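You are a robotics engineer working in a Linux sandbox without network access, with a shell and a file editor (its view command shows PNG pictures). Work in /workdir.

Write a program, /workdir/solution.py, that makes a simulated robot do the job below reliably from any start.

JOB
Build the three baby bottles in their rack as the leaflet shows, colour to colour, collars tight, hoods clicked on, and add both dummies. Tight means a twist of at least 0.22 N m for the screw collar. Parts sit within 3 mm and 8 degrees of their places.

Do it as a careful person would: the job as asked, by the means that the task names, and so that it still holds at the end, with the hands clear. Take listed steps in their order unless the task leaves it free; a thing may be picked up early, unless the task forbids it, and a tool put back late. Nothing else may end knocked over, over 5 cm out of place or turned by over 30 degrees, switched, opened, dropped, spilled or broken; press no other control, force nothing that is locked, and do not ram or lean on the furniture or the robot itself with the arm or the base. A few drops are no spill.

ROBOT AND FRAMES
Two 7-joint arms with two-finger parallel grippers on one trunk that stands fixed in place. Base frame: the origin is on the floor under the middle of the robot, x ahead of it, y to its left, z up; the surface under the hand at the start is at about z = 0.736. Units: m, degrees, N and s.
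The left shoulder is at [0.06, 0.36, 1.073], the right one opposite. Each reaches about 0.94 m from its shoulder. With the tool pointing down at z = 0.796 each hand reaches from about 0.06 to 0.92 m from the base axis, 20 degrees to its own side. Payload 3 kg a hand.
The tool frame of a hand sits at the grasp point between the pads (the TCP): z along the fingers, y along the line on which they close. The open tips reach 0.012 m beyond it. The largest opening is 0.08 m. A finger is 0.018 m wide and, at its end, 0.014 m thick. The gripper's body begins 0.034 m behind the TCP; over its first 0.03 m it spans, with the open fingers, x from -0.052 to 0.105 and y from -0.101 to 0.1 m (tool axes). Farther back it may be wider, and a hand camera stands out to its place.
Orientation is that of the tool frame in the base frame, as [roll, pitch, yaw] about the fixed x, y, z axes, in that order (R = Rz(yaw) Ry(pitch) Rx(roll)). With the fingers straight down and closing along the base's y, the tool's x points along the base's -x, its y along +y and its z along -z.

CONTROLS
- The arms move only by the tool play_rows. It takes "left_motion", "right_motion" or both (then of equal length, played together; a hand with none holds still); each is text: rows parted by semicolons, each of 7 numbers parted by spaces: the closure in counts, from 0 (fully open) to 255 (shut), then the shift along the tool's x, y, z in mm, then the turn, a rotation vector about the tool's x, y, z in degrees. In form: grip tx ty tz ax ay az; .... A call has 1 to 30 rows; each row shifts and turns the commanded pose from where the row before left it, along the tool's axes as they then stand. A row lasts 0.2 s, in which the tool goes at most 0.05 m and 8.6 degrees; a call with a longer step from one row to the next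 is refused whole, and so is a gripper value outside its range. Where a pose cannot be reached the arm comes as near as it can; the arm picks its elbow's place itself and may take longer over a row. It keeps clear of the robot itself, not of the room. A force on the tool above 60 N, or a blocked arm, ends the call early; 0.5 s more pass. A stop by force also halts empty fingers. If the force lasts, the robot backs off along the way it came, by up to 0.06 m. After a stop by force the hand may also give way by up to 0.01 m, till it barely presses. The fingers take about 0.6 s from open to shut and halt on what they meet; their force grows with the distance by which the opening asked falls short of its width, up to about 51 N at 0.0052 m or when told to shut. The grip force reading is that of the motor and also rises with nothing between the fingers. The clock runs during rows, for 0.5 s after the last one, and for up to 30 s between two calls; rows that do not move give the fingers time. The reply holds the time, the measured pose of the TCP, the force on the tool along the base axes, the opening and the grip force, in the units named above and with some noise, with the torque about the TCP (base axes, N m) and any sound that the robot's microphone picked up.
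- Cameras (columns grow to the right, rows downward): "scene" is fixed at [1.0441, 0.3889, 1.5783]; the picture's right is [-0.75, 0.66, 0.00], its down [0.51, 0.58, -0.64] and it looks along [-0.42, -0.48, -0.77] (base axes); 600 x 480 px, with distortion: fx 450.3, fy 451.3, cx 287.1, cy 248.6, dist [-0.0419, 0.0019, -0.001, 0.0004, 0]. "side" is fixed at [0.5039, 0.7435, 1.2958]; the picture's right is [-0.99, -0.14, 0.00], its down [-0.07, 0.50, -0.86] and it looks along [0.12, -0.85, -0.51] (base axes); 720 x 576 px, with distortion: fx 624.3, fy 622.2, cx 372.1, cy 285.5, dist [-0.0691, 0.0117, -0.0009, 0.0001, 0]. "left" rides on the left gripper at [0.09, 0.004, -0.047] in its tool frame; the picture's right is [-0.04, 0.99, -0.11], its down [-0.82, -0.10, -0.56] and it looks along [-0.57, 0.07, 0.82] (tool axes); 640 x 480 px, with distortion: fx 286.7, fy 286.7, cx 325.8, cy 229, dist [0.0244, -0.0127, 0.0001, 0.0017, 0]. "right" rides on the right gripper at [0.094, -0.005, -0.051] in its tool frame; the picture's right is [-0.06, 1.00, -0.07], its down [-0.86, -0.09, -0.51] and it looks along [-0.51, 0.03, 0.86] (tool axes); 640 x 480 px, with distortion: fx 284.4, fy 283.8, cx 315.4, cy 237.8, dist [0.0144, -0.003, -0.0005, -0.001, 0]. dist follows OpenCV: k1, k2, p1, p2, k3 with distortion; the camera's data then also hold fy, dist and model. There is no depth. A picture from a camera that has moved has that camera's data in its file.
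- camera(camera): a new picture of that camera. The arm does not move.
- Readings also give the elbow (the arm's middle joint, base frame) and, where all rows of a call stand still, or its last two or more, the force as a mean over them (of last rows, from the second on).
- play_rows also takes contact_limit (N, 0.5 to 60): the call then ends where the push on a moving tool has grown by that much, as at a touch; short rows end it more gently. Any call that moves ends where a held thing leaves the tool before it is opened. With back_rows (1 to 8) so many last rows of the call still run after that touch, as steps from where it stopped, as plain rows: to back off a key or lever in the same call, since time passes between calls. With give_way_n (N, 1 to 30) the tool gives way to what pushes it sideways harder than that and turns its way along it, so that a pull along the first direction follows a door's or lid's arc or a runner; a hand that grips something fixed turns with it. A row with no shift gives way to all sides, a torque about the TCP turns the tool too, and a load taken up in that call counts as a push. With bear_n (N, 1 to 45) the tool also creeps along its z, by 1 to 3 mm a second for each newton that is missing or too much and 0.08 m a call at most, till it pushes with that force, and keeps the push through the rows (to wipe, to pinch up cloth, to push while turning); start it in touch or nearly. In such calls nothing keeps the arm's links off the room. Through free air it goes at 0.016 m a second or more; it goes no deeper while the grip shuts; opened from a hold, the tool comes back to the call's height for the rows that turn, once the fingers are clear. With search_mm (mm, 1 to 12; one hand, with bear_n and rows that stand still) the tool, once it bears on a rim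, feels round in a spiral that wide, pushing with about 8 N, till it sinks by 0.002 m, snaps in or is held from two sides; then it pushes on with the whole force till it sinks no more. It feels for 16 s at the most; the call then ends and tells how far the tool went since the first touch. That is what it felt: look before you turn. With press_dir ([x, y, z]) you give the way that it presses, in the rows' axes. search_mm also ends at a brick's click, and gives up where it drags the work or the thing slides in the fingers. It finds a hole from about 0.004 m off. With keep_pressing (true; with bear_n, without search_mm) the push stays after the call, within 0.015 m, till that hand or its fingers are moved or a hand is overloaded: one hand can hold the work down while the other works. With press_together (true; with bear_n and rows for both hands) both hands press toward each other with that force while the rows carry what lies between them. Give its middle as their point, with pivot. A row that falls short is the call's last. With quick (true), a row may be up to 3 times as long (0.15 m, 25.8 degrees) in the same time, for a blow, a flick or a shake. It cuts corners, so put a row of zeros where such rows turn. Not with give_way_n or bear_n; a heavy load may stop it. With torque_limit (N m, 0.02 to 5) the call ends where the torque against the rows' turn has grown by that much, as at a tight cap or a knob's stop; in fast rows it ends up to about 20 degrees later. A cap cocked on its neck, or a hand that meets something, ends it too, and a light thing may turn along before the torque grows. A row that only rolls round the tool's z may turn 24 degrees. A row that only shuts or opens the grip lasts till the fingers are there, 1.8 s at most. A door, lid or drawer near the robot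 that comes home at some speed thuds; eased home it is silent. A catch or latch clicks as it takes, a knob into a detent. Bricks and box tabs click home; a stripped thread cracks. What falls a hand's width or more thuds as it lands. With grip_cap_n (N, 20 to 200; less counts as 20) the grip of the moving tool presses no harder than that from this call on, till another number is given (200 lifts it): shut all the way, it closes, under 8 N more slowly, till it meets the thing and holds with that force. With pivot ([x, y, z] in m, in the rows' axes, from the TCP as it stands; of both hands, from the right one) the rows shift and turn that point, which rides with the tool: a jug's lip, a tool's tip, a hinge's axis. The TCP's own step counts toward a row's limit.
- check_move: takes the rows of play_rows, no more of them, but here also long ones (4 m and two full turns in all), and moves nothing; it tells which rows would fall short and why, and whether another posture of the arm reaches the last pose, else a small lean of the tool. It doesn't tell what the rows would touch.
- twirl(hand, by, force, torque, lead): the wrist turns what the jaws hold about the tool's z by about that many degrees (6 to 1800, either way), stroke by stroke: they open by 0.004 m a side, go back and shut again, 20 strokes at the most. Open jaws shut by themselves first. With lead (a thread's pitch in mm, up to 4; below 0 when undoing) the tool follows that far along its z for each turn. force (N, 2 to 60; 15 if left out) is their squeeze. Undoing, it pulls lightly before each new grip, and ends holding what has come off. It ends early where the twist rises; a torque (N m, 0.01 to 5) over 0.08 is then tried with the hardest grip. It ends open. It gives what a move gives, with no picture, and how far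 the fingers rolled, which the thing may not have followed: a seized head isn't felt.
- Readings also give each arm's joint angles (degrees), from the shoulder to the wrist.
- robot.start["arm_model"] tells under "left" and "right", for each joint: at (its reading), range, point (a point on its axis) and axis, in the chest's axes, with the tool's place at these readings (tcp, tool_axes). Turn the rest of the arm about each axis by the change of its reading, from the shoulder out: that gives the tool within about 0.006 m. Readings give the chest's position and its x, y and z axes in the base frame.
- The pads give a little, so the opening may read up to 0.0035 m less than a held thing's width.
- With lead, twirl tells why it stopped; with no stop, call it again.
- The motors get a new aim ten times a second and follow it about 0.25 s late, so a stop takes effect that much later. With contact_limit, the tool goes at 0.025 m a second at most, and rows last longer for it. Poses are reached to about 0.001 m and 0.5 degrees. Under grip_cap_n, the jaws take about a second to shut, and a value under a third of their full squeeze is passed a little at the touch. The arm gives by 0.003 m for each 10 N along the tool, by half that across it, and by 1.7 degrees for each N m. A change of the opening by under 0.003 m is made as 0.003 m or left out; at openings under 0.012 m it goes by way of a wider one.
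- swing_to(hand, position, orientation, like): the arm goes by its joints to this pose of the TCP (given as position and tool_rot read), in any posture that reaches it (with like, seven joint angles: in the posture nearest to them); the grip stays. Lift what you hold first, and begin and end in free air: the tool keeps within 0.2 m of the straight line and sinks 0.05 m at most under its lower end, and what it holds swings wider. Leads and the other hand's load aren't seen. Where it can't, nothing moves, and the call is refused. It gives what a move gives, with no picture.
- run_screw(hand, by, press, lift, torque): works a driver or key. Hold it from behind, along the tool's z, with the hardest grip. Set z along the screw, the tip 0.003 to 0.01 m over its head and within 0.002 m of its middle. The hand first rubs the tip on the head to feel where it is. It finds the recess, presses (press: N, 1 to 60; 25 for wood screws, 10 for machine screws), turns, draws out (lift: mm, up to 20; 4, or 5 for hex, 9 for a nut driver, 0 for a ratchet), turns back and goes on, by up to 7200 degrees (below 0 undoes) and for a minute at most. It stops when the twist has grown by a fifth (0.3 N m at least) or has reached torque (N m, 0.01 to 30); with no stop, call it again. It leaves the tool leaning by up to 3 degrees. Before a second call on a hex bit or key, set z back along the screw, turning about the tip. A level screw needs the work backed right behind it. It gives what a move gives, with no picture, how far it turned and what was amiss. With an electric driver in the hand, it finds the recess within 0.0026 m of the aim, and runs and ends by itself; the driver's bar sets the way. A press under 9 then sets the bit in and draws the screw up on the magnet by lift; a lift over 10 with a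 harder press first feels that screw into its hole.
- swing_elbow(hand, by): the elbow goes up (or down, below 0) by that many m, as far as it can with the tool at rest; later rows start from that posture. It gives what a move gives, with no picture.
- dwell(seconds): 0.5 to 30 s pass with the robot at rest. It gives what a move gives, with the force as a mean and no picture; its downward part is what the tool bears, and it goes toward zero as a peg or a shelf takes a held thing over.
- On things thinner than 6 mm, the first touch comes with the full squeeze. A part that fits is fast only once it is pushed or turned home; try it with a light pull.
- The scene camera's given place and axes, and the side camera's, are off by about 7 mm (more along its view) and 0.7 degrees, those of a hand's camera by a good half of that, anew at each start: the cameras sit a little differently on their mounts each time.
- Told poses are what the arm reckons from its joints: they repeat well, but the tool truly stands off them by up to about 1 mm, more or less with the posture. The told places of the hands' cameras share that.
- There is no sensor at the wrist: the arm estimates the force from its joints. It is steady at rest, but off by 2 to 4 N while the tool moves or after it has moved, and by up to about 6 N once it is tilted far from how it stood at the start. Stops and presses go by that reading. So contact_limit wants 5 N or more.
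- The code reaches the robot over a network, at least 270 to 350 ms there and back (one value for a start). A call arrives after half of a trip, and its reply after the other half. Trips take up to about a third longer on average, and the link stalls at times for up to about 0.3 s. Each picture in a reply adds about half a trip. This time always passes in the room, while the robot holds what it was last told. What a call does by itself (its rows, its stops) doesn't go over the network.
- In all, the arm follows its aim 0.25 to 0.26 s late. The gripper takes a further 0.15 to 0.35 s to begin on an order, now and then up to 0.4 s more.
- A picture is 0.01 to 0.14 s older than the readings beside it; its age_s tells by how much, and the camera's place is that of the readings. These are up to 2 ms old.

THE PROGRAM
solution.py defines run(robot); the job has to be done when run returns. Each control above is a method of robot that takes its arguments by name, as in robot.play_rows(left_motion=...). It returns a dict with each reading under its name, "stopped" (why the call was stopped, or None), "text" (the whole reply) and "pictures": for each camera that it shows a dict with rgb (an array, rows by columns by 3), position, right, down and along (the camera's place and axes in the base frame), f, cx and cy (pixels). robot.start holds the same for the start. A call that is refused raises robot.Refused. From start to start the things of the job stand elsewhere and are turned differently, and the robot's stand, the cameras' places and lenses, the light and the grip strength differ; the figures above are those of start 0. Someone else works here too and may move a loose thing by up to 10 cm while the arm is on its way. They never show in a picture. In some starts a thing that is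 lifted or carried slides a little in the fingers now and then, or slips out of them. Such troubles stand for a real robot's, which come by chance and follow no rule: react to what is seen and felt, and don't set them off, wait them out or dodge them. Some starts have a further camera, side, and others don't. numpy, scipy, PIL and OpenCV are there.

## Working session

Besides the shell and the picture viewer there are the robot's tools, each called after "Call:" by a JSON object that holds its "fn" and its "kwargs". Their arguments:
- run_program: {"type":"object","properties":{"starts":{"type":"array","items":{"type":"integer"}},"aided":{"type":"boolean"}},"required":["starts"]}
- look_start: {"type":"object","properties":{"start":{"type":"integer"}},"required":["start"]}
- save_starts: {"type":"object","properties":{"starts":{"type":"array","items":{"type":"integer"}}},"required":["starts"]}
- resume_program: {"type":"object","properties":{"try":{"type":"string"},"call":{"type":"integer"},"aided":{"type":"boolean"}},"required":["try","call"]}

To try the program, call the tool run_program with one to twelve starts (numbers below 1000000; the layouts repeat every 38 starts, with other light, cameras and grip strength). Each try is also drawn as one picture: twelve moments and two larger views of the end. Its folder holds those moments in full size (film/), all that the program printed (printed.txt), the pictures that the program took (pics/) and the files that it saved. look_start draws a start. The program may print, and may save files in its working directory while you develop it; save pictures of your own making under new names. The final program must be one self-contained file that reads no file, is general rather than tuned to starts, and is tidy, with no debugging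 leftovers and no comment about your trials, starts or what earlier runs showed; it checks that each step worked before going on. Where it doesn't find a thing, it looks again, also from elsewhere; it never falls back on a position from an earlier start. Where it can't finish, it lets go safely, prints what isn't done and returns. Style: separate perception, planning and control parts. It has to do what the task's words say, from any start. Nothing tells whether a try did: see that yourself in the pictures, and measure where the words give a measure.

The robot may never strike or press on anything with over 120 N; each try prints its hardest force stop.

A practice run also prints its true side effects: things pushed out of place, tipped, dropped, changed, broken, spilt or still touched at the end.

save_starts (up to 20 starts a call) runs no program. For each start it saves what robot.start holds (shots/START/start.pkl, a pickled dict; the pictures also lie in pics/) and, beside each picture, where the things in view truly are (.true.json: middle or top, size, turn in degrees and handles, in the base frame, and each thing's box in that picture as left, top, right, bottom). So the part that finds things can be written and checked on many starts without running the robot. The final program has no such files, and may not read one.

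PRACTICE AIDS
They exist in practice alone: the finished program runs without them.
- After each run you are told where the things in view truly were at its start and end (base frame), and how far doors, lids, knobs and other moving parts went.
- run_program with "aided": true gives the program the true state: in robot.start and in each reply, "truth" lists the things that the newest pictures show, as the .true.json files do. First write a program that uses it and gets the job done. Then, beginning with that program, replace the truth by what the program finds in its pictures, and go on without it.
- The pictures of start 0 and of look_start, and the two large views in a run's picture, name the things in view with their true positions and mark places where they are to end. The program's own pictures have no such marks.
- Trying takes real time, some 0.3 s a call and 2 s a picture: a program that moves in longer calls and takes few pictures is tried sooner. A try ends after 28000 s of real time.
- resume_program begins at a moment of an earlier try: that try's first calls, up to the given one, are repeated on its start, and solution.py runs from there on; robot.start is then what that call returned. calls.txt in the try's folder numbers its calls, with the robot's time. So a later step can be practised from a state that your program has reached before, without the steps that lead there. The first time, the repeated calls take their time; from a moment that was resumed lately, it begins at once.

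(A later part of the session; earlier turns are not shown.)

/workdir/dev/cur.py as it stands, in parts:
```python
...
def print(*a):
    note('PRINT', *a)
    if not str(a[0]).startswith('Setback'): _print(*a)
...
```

```bash
cd /workdir; ls; cat solution.py; wc -l src/*; ls runs | tail -20
```

```text
dev
pics
runs
shots
solution.py
src
start0
import numpy as np
def run(robot):
    side = 'left' if robot.start['left_force'][2] > 25 else 'right'
    def rows(r, **k): return robot.play_rows(**{side + '_motion': '; '.join('255 0 0 0 0 0 %g' % a for a in r)}, **k)
    def tz(r): return int(100 * r[side + '_ft_torque'][2])
    for n in range(6):
        r = rows([2, 2] if n < 3 else [8], bear_n=45)
        print('turn', tz(r), [tz(robot.dwell(seconds=s)) for s in (0.5, 0.5, 1, 2, 4)], np.round(r[side + '_force']))
    for lim in (0.2, 0.3, 0.4, 0.5, 0.2, 0.3, 0.4, 0.5):
        r0 = rows([-0.7], bear_n=45); j0 = r0[side + '_joint angles'][6]
        r = rows([1] * 12, bear_n=45, torque_limit=lim)
        print('limit', lim, tz(r0), tz(r), round(r[side + '_joint angles'][6] - j0, 1), str(r['stopped'])[:130])
    80 src/p0_head.py
   226 src/p1a_shapes.py
   343 src/p1b_view.py
   338 src/p1c_find.py
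    81 src/p2a_arm.py
   388 src/p2b_plan.py
   183 src/p3_hand.py
   382 src/p4_job.py
  2021 total
023_start20
023_start25
023_start30
023_start35
023_start4
024_start3
024_start5
024_start6
024_start7
024_start8
024_start9
025_start3
025_start5
025_start9
026_start12
026_start14
026_start16
026_start17
026_start18
026_start19
```

```bash
cd /workdir; sed -n 415,445p runs/026_start17/calls.txt | cut -c1-220
```

```text
415 872.5 s play_rows
416 875.9 s play_rows
417 877.0 s play_rows
418 878.1 s play_rows
419 879.1 s play_rows
420 881.1 s play_rows
421 883.0 s play_rows
422 884.2 s play_rows
423 885.4 s play_rows
424 886.7 s play_rows
425 887.9 s play_rows
426 889.3 s play_rows
427 890.5 s play_rows
428 891.8 s play_rows
429 893.1 s play_rows
430 894.3 s play_rows
431 895.5 s play_rows
432 896.8 s play_rows
433 898.5 s play_rows
434 900.3 s play_rows
435 902.3 s play_rows
436 903.3 s play_rows
437 904.7 s play_rows
438 906.2 s play_rows
439 910.1 s play_rows
440 915.3 s play_rows
441 915.6 s camera
442 917.9 s play_rows
443 920.6 s play_rows
444 922.9 s play_rows
445 924.7 s play_rows
```

```bash
cd /workdir; cat src/p3_hand.py
```

```text
# ----------------------------------------------------------------------------------------------
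# Control
# ----------------------------------------------------------------------------------------------

class Hand:
    def __init__(self, robot, side):
        self.robot, self.side, self.sign = robot, side, 1 if side == "left" else -1
        self.arm = Arm(robot.start, side)
        self.camera = Camera(self.picture(), self.arm.tool)
        self.load, self.width = None, 0  # the held part in the tool frame, and its width between the fingers
        self.closure, self.parked, self.heard = 0, False, ""
        self.read(robot.start)

    def read(self, reply):
        def reading(name):
            return np.array(reply[f"{self.side}_{name}"], float)

        attitude = Rotation.from_euler("xyz", reading("tool_rot"), degrees=True).as_matrix()
        self.pose, self.joints = frame(1000 * reading("position"), attitude), reading("joint angles")
        self.gap, self.force, self.torque = 1000 * reading("finger_gap"), reading("force"), reading("ft_torque")
        self.heard += "".join(row for row in reply["text"].splitlines() if row.startswith("heard"))

    def call(self, control, **arguments):
        """Calls one of the robot's controls; tells whether it ran without a stop."""
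        try:
            reply = control(**arguments)
        except self.robot.Refused as refusal:
            raise Setback(f"the robot refused a move: {refusal}") from refusal
        self.read(reply)
        return not (reply["stopped"] or "out of reach" in reply["text"])

    def picture(self):
        return self.robot.camera(camera=self.side)["pictures"][self.side]

    def look(self):
        return View(self.camera, self.picture(), self.gap)

    def play(self, steps, **options):
        rows = [" ".join([str(self.closure), *(f"{value:.3f}" for value in step)]) for step in steps]
        return all(self.call(self.robot.play_rows, **{f"{self.side}_motion": "; ".join(rows[first:first + 30])}, **options)
                   for first in range(0, len(rows), 30))

    def follow(self, waypoints, stride=48, **options):
        """Goes through the waypoints, more slowly where the way leads down."""
        poses = [self.pose]
        for waypoint in waypoints:
            steep = unit(waypoint[:3, 3] - poses[-1][:3, 3])[2] < -0.7
            poses.extend(line(poses[-1], waypoint, min(stride, 20) if steep else stride, 8.4))
        return self.play(step_between(np.array(poses[:-1]), np.array(poses[1:])), **options)

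    def off(self, pose):
        """How far the tool is from the pose; a degree counts as 1.5 mm."""
        return norm(step_between(self.pose, pose) * [1, 1, 1, 1.5, 1.5, 1.5])

    def check_load(self):
        if self.load:
            self.play(np.zeros((3, 6)))
            if self.gap < 3:
                self.load = None
                raise Setback("the part slipped out of the fingers")

    def reach(self, pose, within=0.9):
        """Goes straight to a pose nearby and corrects what is left over."""
        for _ in range(3):
            if self.off(pose) > within and not self.follow([pose], stride=10):
                self.check_load()
                raise Setback("the hand was stopped")
        if self.off(pose) > within + 2.5:
            raise Setback("the arm falls short")

    def feel_down(self, pose):
        """Goes gently down to the pose, or until it meets something; tells how far above the pose it ends."""
        for limit in (7, 11):
            if self.follow([pose], stride=3, contact_limit=limit) or self.off(pose) < 3.5:
                break
            self.check_load()
            self.follow([shift(z=self.pose[2, 3] - pose[2, 3] + 2) @ pose])
        return self.pose[2, 3] - pose[2, 3]

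    def raise_elbow(self):
        before = self.joints  # dev
        self.call(self.robot.swing_elbow, hand=self.side, by=0.3)
        note(" ELBOW", before, self.joints)  # dev

    def untangle(self):
        """Swings into the planned posture for the present pose; this takes free air all round."""
        self.call(self.robot.swing_to, hand=self.side, position=(self.pose[:3, 3] / 1000).tolist(),
                  orientation=Rotation.from_matrix(self.pose[:3, :3]).as_euler("xyz", degrees=True).tolist(),
                  like=self.arm.solve(self.pose[None])[0][0].tolist())

    def rise(self, height):
        if not self.follow([self.arm.drawn_in(shift(z=height) @ self.pose, least=-9)], stride=15):
            self.check_load()

    def set_opening(self, gap):
        self.closure = int(np.clip(round(255 * (1 - gap / 80)), 0, 255))

    def open(self, gap):
        self.set_opening(gap)
        self.load = None
        self.play(np.zeros((1, 6)))

    def close(self, force):
        self.closure = 255
        if not self.play(np.zeros((1, 6)), grip_cap_n=force):
            self.play(np.zeros((3, 6)))

    def grips(self, part, width):
        return self.closure == 255 and max(3, SOFT.get(part.kind, 1) * width - 6) < self.gap < width + 3.5

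    def bear(self, force, steps):
        """Plays the steps while pressing straight down with that force."""
        return self.play(steps, bear_n=force, press_dir=(-self.pose[2, :3]).round(3).tolist())


class Wrench:
    """Turns a collar by its narrow top. Pressed onto the rack, the bottle holds against the twist."""
    SIDE_PUSH = 12

    def __init__(self, hand, poses, collar, height):
        self.hand, self.home, self.sweep, self.collar, self.height = hand, poses[0], 10 * (len(poses) - 1), collar, height
        self.opening, self.pace = hand.gap, 20 if tilt_of(poses[0]) > 179 else 8

    def turning(self, angle, pace):
        count = int(np.ceil(abs(angle) / pace))
        return np.tile(step_between(self.home, spun(self.home, self.collar.centre, -angle / count)), (count, 1))

    def shifting(self, offset):
        return np.append(np.asarray(offset) @ self.hand.pose[:3, :3], np.zeros(3))

    def take_hold(self):
        for _ in range(3):
            self.hand.reach(shift(z=self.height) @ self.home, within=0.8)
            self.hand.close(200)
            excess = self.hand.gap + 2 - CROWN_GRIPS["collar"][1] * self.collar.scale
            if abs(excess) < 3:
                return
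            note(" REGRIP", excess)  # dev
            self.hand.open(self.opening)
            self.home = shift(z=1.7 * np.sign(excess)) @ self.home
        raise Setback("the fingers missed the collar")

    def let_go(self, angle):
        self.hand.open(self.opening)
        self.hand.play([self.shifting([0, 0, 14]), *self.turning(-angle, self.pace)])

    def run_down(self, angle):
        for _ in range(int(np.ceil(angle / self.sweep))):
            self.take_hold()
            z = self.hand.pose[2, 3]  # dev
            self.hand.bear(18, [*np.zeros((4, 6)), *self.turning(self.sweep, self.pace)])
            note(" run", self.sweep, self.height, z - self.home[2, 3], self.hand.pose[2, 3] - self.home[2, 3], self.hand.gap / self.collar.scale, stack_truth(self.collar, self.hand))  # dev
            self.height = max(0, self.height - THREAD_PITCH * self.sweep / 360)
            self.let_go(self.sweep)

    def twist(self, sideways, harder):
        """Turns on in small steps under a hard press, and tells the mean twist that this takes."""
        hand, twists, offset = self.hand, [], np.zeros(3)
        self.take_hold()
        start, rest, idle = hand.pose[:3, 3], hand.force, [hand.torque[2]]
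        hand.bear(45, np.zeros((5, 6)))
        idle.append(hand.torque[2])
        for _ in range(11):
            push = self.SIDE_PUSH - 3 * max(0, (hand.pose[:3, 3] - start) @ sideways - 3.5)
            lack = 0.3 * (hand.force - rest + push * sideways) * [1, 1, 0]
            if harder:
                hand.play(self.turning(4, 2) + self.shifting(lack + [0, 0, 0.3 * (hand.force[2] - 52)]) / 2)
            else:
                hand.bear(45, self.turning(4, 2) + self.shifting(lack) / 2)
            offset += lack
            twists.append(hand.torque[2])
        force, away = hand.force - rest, hand.pose[:3, 3] - start  # dev
        hand.bear(45, self.turning(4, 1) - self.shifting(offset) / 4)
        hand.bear(15, np.zeros((4, 6)))
        hand.open(self.opening)
        idle.append(hand.torque[2])
        hand.play([self.shifting([0, 0, 14])])
        idle.append(hand.torque[2])
        hand.play(self.turning(-48, self.pace))
        note(" twist", np.mean(twists[2:]) - np.mean(idle), np.int32(100 * np.array(twists)).tolist(), np.int32(100 * np.array(idle)).tolist(), -force @ sideways, force[2], away @ sideways, away[2], stack_truth(self.collar, hand))  # dev
        return np.mean(twists[2:]) - np.mean(idle)
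```

```bash
cd /workdir; grep -n "twist\|REGRIP" runs/026_start17/notes.txt | cut -c1-260 | head -30; cat src/p4_job.py
```

```text
209: 659  REGRIP 5.30
213: 729  twist 0.31 [25, 48, 36, 31, 37, 47, 44, 36, 25, 36, 49] [-9, 12, 6, 17] 9.02 43.5 4.24 -0.10 b 128 rel 21 dz 50
214: 758  twist 0.10 [28, 34, 36, 33, 44, 31, 23, 37, 37, 36, 14] [21, 28, 26, 13] 8.56 54.0 4.04 -1.30 b 80 rel 20 dz 50
216: 801  twist 0.20 [39, 33, 41, 43, 46, 48, 44, 33, 43, 56, 47] [26, 26, 16, 31] 13.6 51.2 3.88 -0.50 b 155 rel 21 dz 50
228: 831  REGRIP 5.30
232: 904  twist 0.34 [28, 50, 38, 52, 49, 55, 44, 63, 46, 49, 48] [8, 28, 22, 3] 11.0 44.5 4.38 -1.10 b 99 rel 21 dz 50
253:1023  twist 0.24 [9, 1, 18, 23, 14, 11, 8, 13, 9, 28, 25] [-3, -1, -19, -7] 6.82 42.2 5.37 -0.10 b -163 rel 229 dz 50
254:1050  twist 0.31 [21, 8, 25, 8, 22, 16, 1, 21, 38, 28, 38] [-7, -1, -12, -17] 11.1 48.4 4.59 -0.70 b 150 rel 230 dz 50
275:1140  REGRIP 5.30
277:1184  twist 0.17 [35, 26, 42, 39, 47, 42, 19, 37, 41, 53, 56] [36, 28, 17, 17] 11.4 45.2 3.79 -0.10 b 41
278:1212  twist 0.26 [41, 38, 41, 33, 49, 52, 60, 43, 56, 23, 27] [7, 23, 17, 18] 10.9 53.0 3.79 -0.50 b -6
280:1252  twist 0.29 [46, 38, 46, 45, 44, 45, 50, 28, 52, 52, 52] [23, 2, 20, 24] 12.7 52.9 3.18 -1.70 b 69


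# ----------------------------------------------------------------------------------------------
# The job
# ----------------------------------------------------------------------------------------------

class Job:
    def __init__(self, robot):
        self.hands = [Hand(robot, "left"), Hand(robot, "right")]
        self.scene = Scene(np.mean([hand.pose[1, 3] for hand in self.hands]))
        self.planner = Planner(self.scene, self.hands)
        self.origin = None  # where the part in the hand came from
        self.nudges = itertools.cycle((0, -60, 50))

    def move(self, hand, goal, gap=None):
        """Takes a free way to the goal; tells whether the arm got there."""
        if abs(hand.joints[2]) > 28:
            hand.raise_elbow()
        route = self.planner.route(hand, goal, hand.gap if gap is None else gap)
        if not route:
            return False
        if gap is not None:
            hand.set_opening(gap)
        hand.parked = False
        if not hand.follow(route):
            hand.check_load()
        if abs(hand.joints[2]) > 35:
            hand.raise_elbow()
        return hand.off(goal) < 12

    def park(self, hand):
        for _ in range(3):
            hand.parked = hand.parked or self.move(hand, self.planner.home(hand))
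            if hand.parked:
                return
            note(" NO HOME", hand.joints)  # dev
            hand.rise(40)
        raise Setback("the arm finds no way back")

    def travel(self, hand, goal, gap=None):
        """Brings the hand to the goal, if need be by way of its waiting place; the other hand makes room."""
        self.park(next(other for other in self.hands if other is not hand))
        if self.move(hand, goal, gap):
            return
        note(" DETOUR", hand.off(goal), hand.joints)  # dev
        self.park(hand)
        if abs(hand.joints[2]) > 15:
            hand.untangle()
        if not self.move(hand, goal, gap):
            hand.arm.missed.append(goal)
            raise Setback("the arm does not get there")

    def views_from(self, hand, poses):
        self.park(next(other for other in self.hands if other is not hand))
        return [hand.look() for pose in poses if self.move(hand, pose, 80) or hand.off(pose) < 80]

    def survey(self, nudge):
        return [view for hand in sorted(self.hands, key=lambda hand: hand.parked)
                for view in self.views_from(hand, self.planner.survey(hand, nudge))]

    def look_at(self, point):
        hand = min(self.hands, key=lambda hand: abs(norm(point - hand.arm.shoulder) - 600) + 100 * hand.parked)
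        return self.views_from(hand, self.planner.viewpoints(hand, point, 3, turning=130))

    def get_bearings(self):
        views = []
        for _ in range(3):
            views = views[-10:] + self.survey(next(self.nudges))
            if self.scene.find_rack(views):
                break
        else:
            raise Setback("the rack is nowhere to be seen")
        for hand in sorted(self.hands, key=lambda hand: hand.parked):
            views += self.views_from(hand, self.planner.viewpoints(hand, self.scene.rack.centre, 5))
        self.scene.take_stock(views)

    def come_down(self, hand, pose, height):
        hand.reach(shift(z=height) @ pose, within=1.3)
        if hand.feel_down(pose) > 3.5:
            raise Setback("something is in the fingers' way")
        hand.reach(pose)

    def confirm(self, hand, part):
        """The loose part as the hand sees it from close by."""
        seen = self.scene.track(part, [hand.look()])
        if not seen:
            self.scene.refuted.append(part)
            raise Setback("the part is not where it was")
        return seen

    def pick(self, plan):
        hand = plan.hand
        self.travel(hand, shift(z=HOVER) @ plan.pick.pose, plan.pick.opening)
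        part = self.confirm(hand, min(self.scene.loose, key=lambda part: norm(part.centre - plan.pick.body.centre)))
        pick = lowered_onto(plan.pick.body, plan.pick.pose, part)
        self.come_down(hand, pick, min(HOVER, part.points[:, 2].max() - pick[2, 3] + 22))
        hand.close(22)
        note(" grip", hand.gap, plan.grip.width, hand.force)  # dev
        if not hand.grips(part, plan.grip.width):
            raise Setback("the fingers missed the part")
        self.scene.loose.remove(part)
        load = np.linalg.inv(hand.pose) @ pick @ np.linalg.inv(plan.grip.pose)
        hand.load, hand.width, self.origin = replace(part, pose=shift(y=-load[1, 3]) @ load), plan.grip.width, part
        hand.rise(HOVER)

    def regard_load(self, hand):
        view = hand.look()
        hand.load.squash = np.clip((hand.gap + 0.5) / hand.width, SOFT.get(hand.load.kind, 1), 1)
        held = self.scene.held(hand.load.moved(view.tool), view)
        if held:
            hand.load = held.moved(np.linalg.inv(view.tool))
        else:
            hand.check_load()
        return view, held

    def hover(self, hand, pose):
        if abs(step_between(hand.pose, pose)[3:]).max() > 8:
            self.travel(hand, shift(z=20) @ pose)
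        hand.reach(pose, within=0.7)

    def line_up(self, hand, step, height):
        """Brings the held part that high over its seat by sight; returns the tool pose that seats it."""
        for _ in range(4):
            view, held = self.regard_load(hand)
            if not held:
                raise Setback("the part has shifted in the fingers")
            seat = self.scene.aim(step, view, [held])
            if not seat:
                raise Setback("the rack is not where it was")
            place = self.planner.delivery(hand, seat, step.below[-1:])
            if place is None:
                raise Setback("the part has shifted too far in the fingers")
            was_there = hand.off(shift(z=height) @ place) < 4
            self.hover(hand, shift(z=height) @ place)
            if was_there:
                break
        return place

    def insert(self, plan, step):
        hand, height = plan.hand, ENTRIES[step.kind] * self.scene.rack.scale + 12
        self.travel(hand, hand.arm.drawn_in(shift(z=height + 20) @ plan.place.pose, least=-6))
        for nudge in ((0, 0), (0, 0), (1.3, 0), (-1.3, 0), (0, 1.2), (0, -1.2), (2.6, 0), (-2.6, 0)):
            place = self.line_up(hand, step, height) @ shift(*nudge)
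            short = hand.feel_down(shift(z=-1.5) @ place) - 1.5
            note(" down", hand.pose[:3, 3] - place[:3, 3], hand.force, hand.gap, hand.heard)  # dev
            if short < (8 if step.kind == "hood" else 3.5):
                break
            hand.reach(shift(z=height + 20) @ place, within=2)
        else:
            raise Setback("the part does not go in")
        hand.open(plan.place.opening)
        hand.rise(50)
        views = [hand.look()]
        self.scene.track_rack(views)
        step.placed = self.scene.is_seated(step, self.scene.sighting(step, views))
        if not step.placed:
            raise Setback("the part does not sit right")

    def set_down(self, hand, approach):
        """Puts the hand's load on the table."""
        self.travel(hand, shift(z=HOVER) @ approach.pose)
        self.regard_load(hand)
        place = self.planner.delivery(hand, approach.body)
        if place is None:
            place = approach.pose
        self.hover(hand, shift(z=25) @ place)
        hand.feel_down(shift(z=-2) @ place)
        note(" set down", hand.pose[:3, 3] - place[:3, 3], hand.force)  # dev
        self.scene.loose.append(levelled(replace(hand.load.moved(hand.pose), squash=1)))
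        hand.open(approach.opening)
        hand.rise(HOVER)
        if not self.scene.track(self.scene.loose[-1], [hand.look()]):
            self.scene.update(self.look_at(approach.body.centre))

    def drag_out(self, part):
        plan = self.planner.drag(part)
        if not plan:
            self.scene.loose.remove(part)
            self.scene.refuted.append(part)
            self.scene.update(self.look_at(part.centre))
            raise Setback("no hand gets at the part")
        hand, first, last = plan
        note("DRAG", part.name, hand.side, first[:3, 3], last[:3, 3] - first[:3, 3], 180 - tilt_of(first))  # dev
        self.travel(hand, shift(z=HOVER) @ first, 60)
        self.confirm(hand, part)
        hand.open(0)
        hand.reach(shift(z=12) @ first, within=2)
        hand.follow([shift(z=-10) @ first], stride=2, contact_limit=7)
        note(" touch", hand.pose[:3, 3] - first[:3, 3], hand.force)  # dev
        hand.follow([shift(z=hand.pose[2, 3] - last[2, 3] - 2.5) @ last], stride=3, contact_limit=25)
        note(" dragged", hand.pose[:3, 3] - last[:3, 3], hand.force)  # dev
        hand.rise(HOVER)
        self.scene.update(self.look_at(last[:3, 3]))

    def hand_over(self, giver, taker):
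        """Passes the load from one hand to the other, which takes it by its crown."""
        self.regard_load(giver)
        (given, taken), crown = self.planner.meeting(giver, taker), crown_grip(giver.load)
        note(" meet", given[:3, 3], given[:3, 2], taken[:3, 2], giver.arm.solve(given[None])[0], taker.arm.solve(taken[None])[0])  # dev
        self.travel(giver, given)
        giver.reach(given)
        if not self.move(taker, taken @ shift(z=-HOVER), crown.width + 12):
            raise Setback("the arm does not get there")
        note(" met", giver.joints, taker.joints)  # dev
        expected = giver.load.moved(giver.pose)
        taken = lowered_onto(expected, taken, self.scene.offered(expected, [giver.look(), taker.look()]))
        taker.reach(taken @ shift(z=-25))
        if taker.follow([taken], stride=3, contact_limit=9) or taker.off(taken) < 3:
            taker.close(22)
        note(" taken", taker.off(taken), taker.gap, crown.width, taker.force, giver.force, giver.gap)  # dev
        if taker.grips(giver.load, crown.width):
            load = replace(giver.load, pose=np.linalg.inv(taker.pose) @ taken @ np.linalg.inv(crown.pose))
            taker.load, taker.width = load, crown.width
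        free = giver if taker.load else taker
        free.open(free.gap + 14)
        free.follow([free.pose @ shift(z=-HOVER)], stride=8)
        if not taker.load:
            raise Setback("the other hand missed the part")

    def relay(self, parts, step):
        """Stands one of the parts on a spot from which it can be put in, or else drags it into the open."""
        targets = self.planner.way_stations(parts[0], step)
        if plan := self.planner.transfer(parts, top_grips(parts[0]), targets):
            note("RELAY", step.kind, plan.hand.side, plan.cost, plan.grip.lean, plan.place.body.centre)  # dev
            self.pick(plan)
        elif plans := self.planner.handover(parts[0], targets):
            note("HANDOVER", step.kind, plans[0].hand.side, plans[0].cost, plans[0].grip.lean, tilt_of(parts[0].pose))  # dev
            self.pick(plans[0])
            self.hand_over(plans[0].hand, (plan := plans[1]).hand)
        else:
            return self.drag_out(parts[0])
        self.set_down(plan.hand, plan.place)

    def tighten(self, step):
        collar = self.scene.seat(step)
        thread, opening = (THREAD_START - SEAT_HEIGHTS["collar"]) * collar.scale, 2 * collar.size + 5
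        hand, poses = self.planner.stroke(shift(z=-thread) @ collar.pose, lambda lean: crown_grip(collar, lean).pose,
                                          opening, [step, *step.below])
        self.travel(hand, shift(z=45) @ poses[0], opening)
        view = hand.look()
        seat, seen = self.scene.aim(step, view), self.scene.sighting(step, [view])
        if not (seat and self.scene.is_seated(step, seen)):
            raise Setback("the collar is not where it was")
        poses = frame(seat.centre - collar.centre) @ poses
        wrench = Wrench(hand, poses, seat, np.clip(thread + seen.centre[2] - seat.centre[2], 0, thread + 1))
        self.come_down(hand, shift(z=wrench.height) @ poses[0], 12)
        along_rack = self.scene.rack.pose[:3, 0] * (-1 if step.spot[0] > 0 else 1)
        for angle, harder, enough in ((700, False, 0.32), (0, True, 0.27), (240, True, 0.24)):
            wrench.run_down(angle)
            if wrench.twist(along_rack, harder) > enough:
                break
        else:
            raise Setback("the collar does not get tight")
        hand.rise(40)

    def click(self, step):
        hood = self.scene.seat(step)

        def has_clicked():
            return any("snap" in hand.heard for hand in self.hands)

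        hand, poses = self.planner.stroke(frame(hood.at(hood.shape.height)), finger_tips, 0, [step, *step.below])
        press = min(poses, key=hand.off)
        self.travel(hand, shift(z=30) @ press, 0)
        hand.reach(shift(z=12) @ press)
        hand.feel_down(press)
        for force in (20, 33, 45):
            hand.bear(force, np.zeros((6, 6)))
            note(" press", hand.pose[:3, 3] - press[:3, 3], hand.force, hand.heard)  # dev
            if has_clicked():
                break
        else:
            hand.follow([shift(z=-6) @ hand.pose], stride=1)
        hand.follow([shift(z=45) @ hand.pose], stride=12)
        hand.set_opening(60)
        hand.reach(shift(z=35) @ press, within=3)
        if not has_clicked():
            raise Setback("the hood does not click")

    def make_room_at_posts(self):
        """Slides the empty rack a little, if the posts would be out of reach behind the finished bottles."""
        offset, ring = self.planner.rack_shift(), self.scene.seat(self.scene.steps[1])
        if offset.any():
            opening = RING[1] * ring.scale + 12
            hand, poses = self.planner.stroke(ring.pose, lambda lean: top_grip(RING, ring.scale, lean).pose, opening)
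            pose = poses[len(poses) // 2]
            self.travel(hand, shift(z=45) @ pose, opening)
            seat = self.scene.aim(self.scene.steps[1], hand.look())
            if not seat:
                raise Setback("the rack is not where it was")
            self.come_down(hand, frame(seat.centre - ring.centre) @ pose, 25)
            hand.close(200)
            before = hand.pose
            hand.follow([frame(offset) @ hand.pose], stride=3, contact_limit=20)
            self.scene.rack = self.scene.rack.moved(shift(*(hand.pose - before)[:2, 3]))
            hand.open(opening)
            hand.rise(50)
            self.scene.update(self.look_at(self.scene.rack.centre))

    def clear_rack_sides(self):
        """Moves the parts away that the bottles would hem in."""
        for step in self.scene.steps[:2:-1]:
            for part in self.planner.hemmed_in(step):
                self.carefully(f"the {part.name}", self.relay, [part], step)

    def do(self, step):
        if not (step.placed or self.scene.parts_for(step)):
            self.scene.update(self.survey(next(self.nudges)) + self.look_at(self.scene.rack.centre), least=0.14)
        if not step.placed:
            parts = self.scene.parts_for(step)
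            if not parts:
                raise Setback("the part is nowhere to be seen")
            plan = self.planner.to_seat(parts, step)
            if not plan:
                self.relay(parts, step)
                return
            note(step.label, plan.hand.side, plan.cost, "lean", plan.grip.lean)  # dev
            for hand in self.hands:
                hand.heard = ""
            self.pick(plan)
            self.insert(plan, step)
        if step.kind == "collar":
            self.tighten(step)
        if step.kind == "hood":
            self.click(step)
        step.done = True

    def recover(self):
        """Frees the working hand without dropping anything, and looks at what is around it."""
        hand = min(self.hands, key=lambda hand: (not hand.load, hand.parked))
        spot = np.append(hand.pose[:2, 3], self.scene.level + 30)
        hand.check_load()
        if not hand.load:
            hand.open(hand.gap + 12 * (hand.closure == 255))
        if hand.pose[2, 3] < self.scene.level + 240:
            hand.rise(50)
        if hand.load:
            self.set_down(hand, self.planner.refuge(hand, self.origin))
        self.scene.update(self.look_at(spot))

    def carefully(self, label, action, *arguments):
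        for action, arguments in [(action, arguments)] + 4 * [(self.recover, ())]:
            try:
                return action(*arguments)
            except Setback as setback:
                print(f"Setback with {label}: {setback}.")
        raise Setback("the hands can't be freed for another try")

    def work(self):
        self.get_bearings()
        self.carefully("the rack", self.make_room_at_posts)
        self.clear_rack_sides()
        for tries in (6, 3, 2):
            for step in self.scene.steps:
                for _ in range(tries):
                    if not step.done and all(lower.done for lower in step.below):
                        self.carefully(step.label, self.do, step)
            self.scene.update(self.look_at(self.scene.rack.centre))
            if all(step.done for step in self.scene.steps):
                break

    def withdraw(self, hand):
        """Sets down what the hand may still hold and takes it out of the way."""
        if hand.load:
            hand.feel_down(shift(z=self.scene.level - hand.load.moved(hand.pose).points[:, 2].min()) @ hand.pose)
        if hand.closure == 255:
            hand.open(hand.gap + 14)
            hand.rise(HOVER)
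        self.park(hand)

    def run(self):
        for action in [self.work] + [partial(self.withdraw, hand) for hand in self.hands]:
            try:
                action()
            except Setback as setback:
                print(f"Giving up: {setback}.")
        undone = [step.label for step in self.scene.steps if not step.done]
        print("Not done: " + "; ".join(undone) + "." if undone else "All three bottles are built and both dummies are in.")


def run(robot):
    Job(robot).run()
```

Call:
{"fn": "resume_program", "kwargs": {"try": "026_start17", "call": 430, "aided": true}}

```text
start 17: the program ran to its end; ended at 1003 s after 52 calls; force stops 0; side effects: baby collar blue is still touched; baby yellow was dropped, not set down; picture: runs/027_start17/film.png
truly, at the start (base frame, m): bottle rack middle [0.595, 0.178, 0.758], turned -116.0 degrees; baby bottle middle [0.778, 0.251, 0.791], turned -41.0 degrees; air vent middle [0.499, -0.184, 0.77], turned 133.0 degrees; bottle teat middle [0.737, 0.06, 0.759], turned -6.0 degrees; baby bottle middle [0.476, 0.327, 0.791], turned 54.0 degrees; air vent middle [0.801, -0.093, 0.77], turned -41.0 degrees; bottle teat middle [0.517, 0.227, 0.759], turned -134.0 degrees; baby bottle middle [0.538, 0.459, 0.791], turned -76.0 degrees; air vent middle [0.749, 0.109, 0.77], turned -14.0 degrees; bottle teat middle [0.74, 0.536, 0.759], turned -150.0 degrees; baby dummy middle [0.58, -0.034, 0.761], turned 15.0 degrees; baby dummy middle [0.469, -0.277, 0.761], turned -125.0 degrees; screw collar middle [0.334, -0.182, 0.753], turned 92.0 degrees; bottle hood middle [0.789, 0.648, 0.76], turned -70.0 degrees; screw collar middle [0.441, 0.152, 0.753], turned 24.0 degrees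; bottle hood middle [0.472, -0.022, 0.76], turned 152.0 degrees
truly, at the end (base frame, m): bottle rack middle [0.613, 0.18, 0.758], turned -124.0 degrees; baby bottle middle [0.678, 0.239, 0.798], turned 53.0 degrees; air vent middle [0.678, 0.24, 0.833], turned -75.0 degrees; bottle teat middle [0.582, 0.096, 0.868], turned 19.0 degrees; baby bottle middle [0.629, 0.169, 0.798], turned 26.0 degrees; air vent middle [0.629, 0.169, 0.833], turned -4.0 degrees; bottle teat middle [0.629, 0.169, 0.868], turned -163.0 degrees; baby bottle middle [0.582, 0.097, 0.798], turned -142.0 degrees; air vent middle [0.582, 0.097, 0.833], turned -141.0 degrees; bottle teat middle [0.678, 0.24, 0.868], turned -96.0 degrees; baby dummy middle [0.58, -0.034, 0.761], turned 15.0 degrees; baby dummy middle [0.469, -0.277, 0.761], turned -125.0 degrees; screw collar middle [0.678, 0.239, 0.848], turned 32.0 degrees; bottle hood middle [0.789, 0.648, 0.76], turned -70.0 degrees; screw collar middle [0.441, 0.152, 0.753], turned 24.0 degrees; bottle hood middle [0.472, -0.022, 0.76], turned 152.0 degrees
turn 52 [34, 30, 27, 30, 2] [ 6.  8. 43.]
turn 55 [42, 38, 37, 23, 12] [ 6. 11. 44.]
turn 45 [32, 28, 27, 25, 22] [ 6.  7. 45.]
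turn 63 [48, 43, 41, 18, 6] [ 6.  9. 42.]
turn 43 [28, 25, 23, 22, 21] [ 4.  7. 44.]
turn 68 [51, 47, 45, 46, 41] [ 3. 10. 47.]
limit 0.2 18 14 -0.4 stopped in row 3 (left hand): the torque grew by the amount asked; the commanded pose is now the measured one
limit 0.3 2 -2 -2.3 stopped in row 4 (left hand): the torque grew by the amount asked; the commanded pose is now the measured one
limit 0.4 8 20 -2.5 stopped in row 4 (left hand): the torque grew by the amount asked; the commanded pose is now the measured one
limit 0.5 13 5 -3.5 stopped in row 5 (left hand): the torque grew by the amount asked; the commanded pose is now the measured one
limit 0.2 12 7 -1.6 stopped in row 3 (left hand): the torque grew by the amount asked; the commanded pose is now the measured one
limit 0.3 9 27 -1.1 stopped in row 3 (left hand): the torque grew by the amount asked; the commanded pose is now the measured one
limit 0.4 20 -5 -4.2 stopped in row 6 (left hand): the torque grew by the amount asked; the commanded pose is now the measured one
limit 0.5 0 28 -10.2 None
```

```bash
cd /workdir; sed -n 205,213p runs/026_start17/notes.txt | cut -c1-200; awk '$2>655 && $2<690' runs/026_start17/calls.txt | head -30
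cat > solution.py <<'EOF'
import numpy as np
def run(robot):
    side = 'left' if robot.start['left_grasp_force'] > 25 else 'right'
    def rows(r, **k): return robot.play_rows(**{side + '_motion': '; '.join('255 0 0 0 0 0 %g' % a for a in r)}, **k)
    def tz(r): return int(100 * r[side + '_ft_torque'][2])
    r = rows([0] * 5, bear_n=45)
    print(side, r[side + '_finger_gap'], r[side + '_force'])
    for lim in (0.15, 0.2, 0.25, 0.3, 0.15, 0.2, 0.25, 0.3, 0.15, 0.2, 0.25, 0.3):
        r0 = rows([-0.7], bear_n=45); j0 = r0[side + '_joint angles'][6]
        r = rows([1] * 12, bear_n=45, torque_limit=lim)
        print('limit', lim, tz(r0), tz(r), round(r[side + '_joint angles'][6] - j0, 1), str(r['stopped'])[:30])
EOF
```

```text
 648  rack [-0.2 1.4 -0.0 -0.1] 0.61 
 648  aim bottle [-1.1 0.4 -0.0] 0.55 0.63 true[1.2 2.0 -2.1] t0
 648  sight blue collar [-0.2 0.4 0.5] 0.68 0.49 true[-1.7 1.0 1.5] t0
 648  covers blue collar 0.61 0.21
 659  REGRIP 5.30
 669  run 240 6.42 6.25 4.05 37.2 b -41 rel 44 dz 54
 682  run 240 3.75 3.55 0.95 37.2 b -42 rel 283 dz 51
 695  run 240 1.09 1.65 0.65 37.2 b 156 rel 0 dz 50
 729  twist 0.31 [25, 48, 36, 31, 37, 47, 44, 36, 25, 36, 49] [-9, 12, 6, 17] 9.02 43.5 4.24 -0.10 b 128 rel 21 dz 50
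295 655.6 s play_rows
296 656.7 s play_rows
297 657.7 s play_rows
298 659.9 s play_rows
299 661.3 s play_rows
300 662.4 s play_rows
301 664.4 s play_rows
302 669.0 s play_rows
303 671.2 s play_rows
304 674.7 s play_rows
305 675.7 s play_rows
306 677.7 s play_rows
307 682.2 s play_rows
308 684.5 s play_rows
309 688.0 s play_rows
310 689.1 s play_rows
```

Call:
{"fn": "resume_program", "kwargs": {"try": "026_start17", "call": 301, "aided": true}}

```text
start 17: the program ran to its end; ended at 715 s after 25 calls; force stops 0; side effects: baby collar blue is still touched; baby yellow was dropped, not set down; picture: runs/028_start17/film.png
truly, at the start (base frame, m): bottle rack middle [0.595, 0.178, 0.758], turned -116.0 degrees; baby bottle middle [0.778, 0.251, 0.791], turned -41.0 degrees; air vent middle [0.499, -0.184, 0.77], turned 133.0 degrees; bottle teat middle [0.737, 0.06, 0.759], turned -6.0 degrees; baby bottle middle [0.476, 0.327, 0.791], turned 54.0 degrees; air vent middle [0.801, -0.093, 0.77], turned -41.0 degrees; bottle teat middle [0.517, 0.227, 0.759], turned -134.0 degrees; baby bottle middle [0.538, 0.459, 0.791], turned -76.0 degrees; air vent middle [0.749, 0.109, 0.77], turned -14.0 degrees; bottle teat middle [0.74, 0.536, 0.759], turned -150.0 degrees; baby dummy middle [0.58, -0.034, 0.761], turned 15.0 degrees; baby dummy middle [0.469, -0.277, 0.761], turned -125.0 degrees; screw collar middle [0.334, -0.182, 0.753], turned 92.0 degrees; bottle hood middle [0.789, 0.648, 0.76], turned -70.0 degrees; screw collar middle [0.441, 0.152, 0.753], turned 24.0 degrees; bottle hood middle [0.472, -0.022, 0.76], turned 152.0 degrees
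truly, at the end (base frame, m): bottle rack middle [0.605, 0.182, 0.758], turned -119.0 degrees; baby bottle middle [0.667, 0.245, 0.798], turned -39.0 degrees; air vent middle [0.668, 0.244, 0.834], turned -170.0 degrees; bottle teat middle [0.582, 0.096, 0.869], turned 24.0 degrees; baby bottle middle [0.623, 0.172, 0.798], turned 31.0 degrees; air vent middle [0.623, 0.172, 0.833], turned 1.0 degrees; bottle teat middle [0.623, 0.172, 0.869], turned -159.0 degrees; baby bottle middle [0.582, 0.097, 0.798], turned -137.0 degrees; air vent middle [0.582, 0.096, 0.833], turned -136.0 degrees; bottle teat middle [0.669, 0.244, 0.869], turned 171.0 degrees; baby dummy middle [0.58, -0.034, 0.761], turned 15.0 degrees; baby dummy middle [0.469, -0.277, 0.761], turned -125.0 degrees; screw collar middle [0.669, 0.245, 0.853], turned 60.0 degrees; bottle hood middle [0.789, 0.648, 0.76], turned -70.0 degrees; screw collar middle [0.441, 0.152, 0.753], turned 24.0 degrees; bottle hood middle [0.472, -0.022, 0.76], turned 152.0 degrees
left 0.035 [-10.6, 4.7, 43.8]
limit 0.15 2 41 -5.4 stopped in row 8 (left hand): 
limit 0.2 24 18 -10.5 None
limit 0.25 3 22 -11.0 None
limit 0.3 -1 17 -11.1 None
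limit 0.15 1 14 -1.3 stopped in row 4 (left hand): 
limit 0.2 17 9 -10.9 None
limit 0.25 24 37 -10.8 None
limit 0.3 21 11 -10.6 None
limit 0.15 0 -7 -1.8 stopped in row 4 (left hand): 
limit 0.2 -4 12 -0.8 stopped in row 3 (left hand): 
limit 0.25 17 32 -7.2 stopped in row 9 (left hand): 
limit 0.3 24 21 -11.0 None
```

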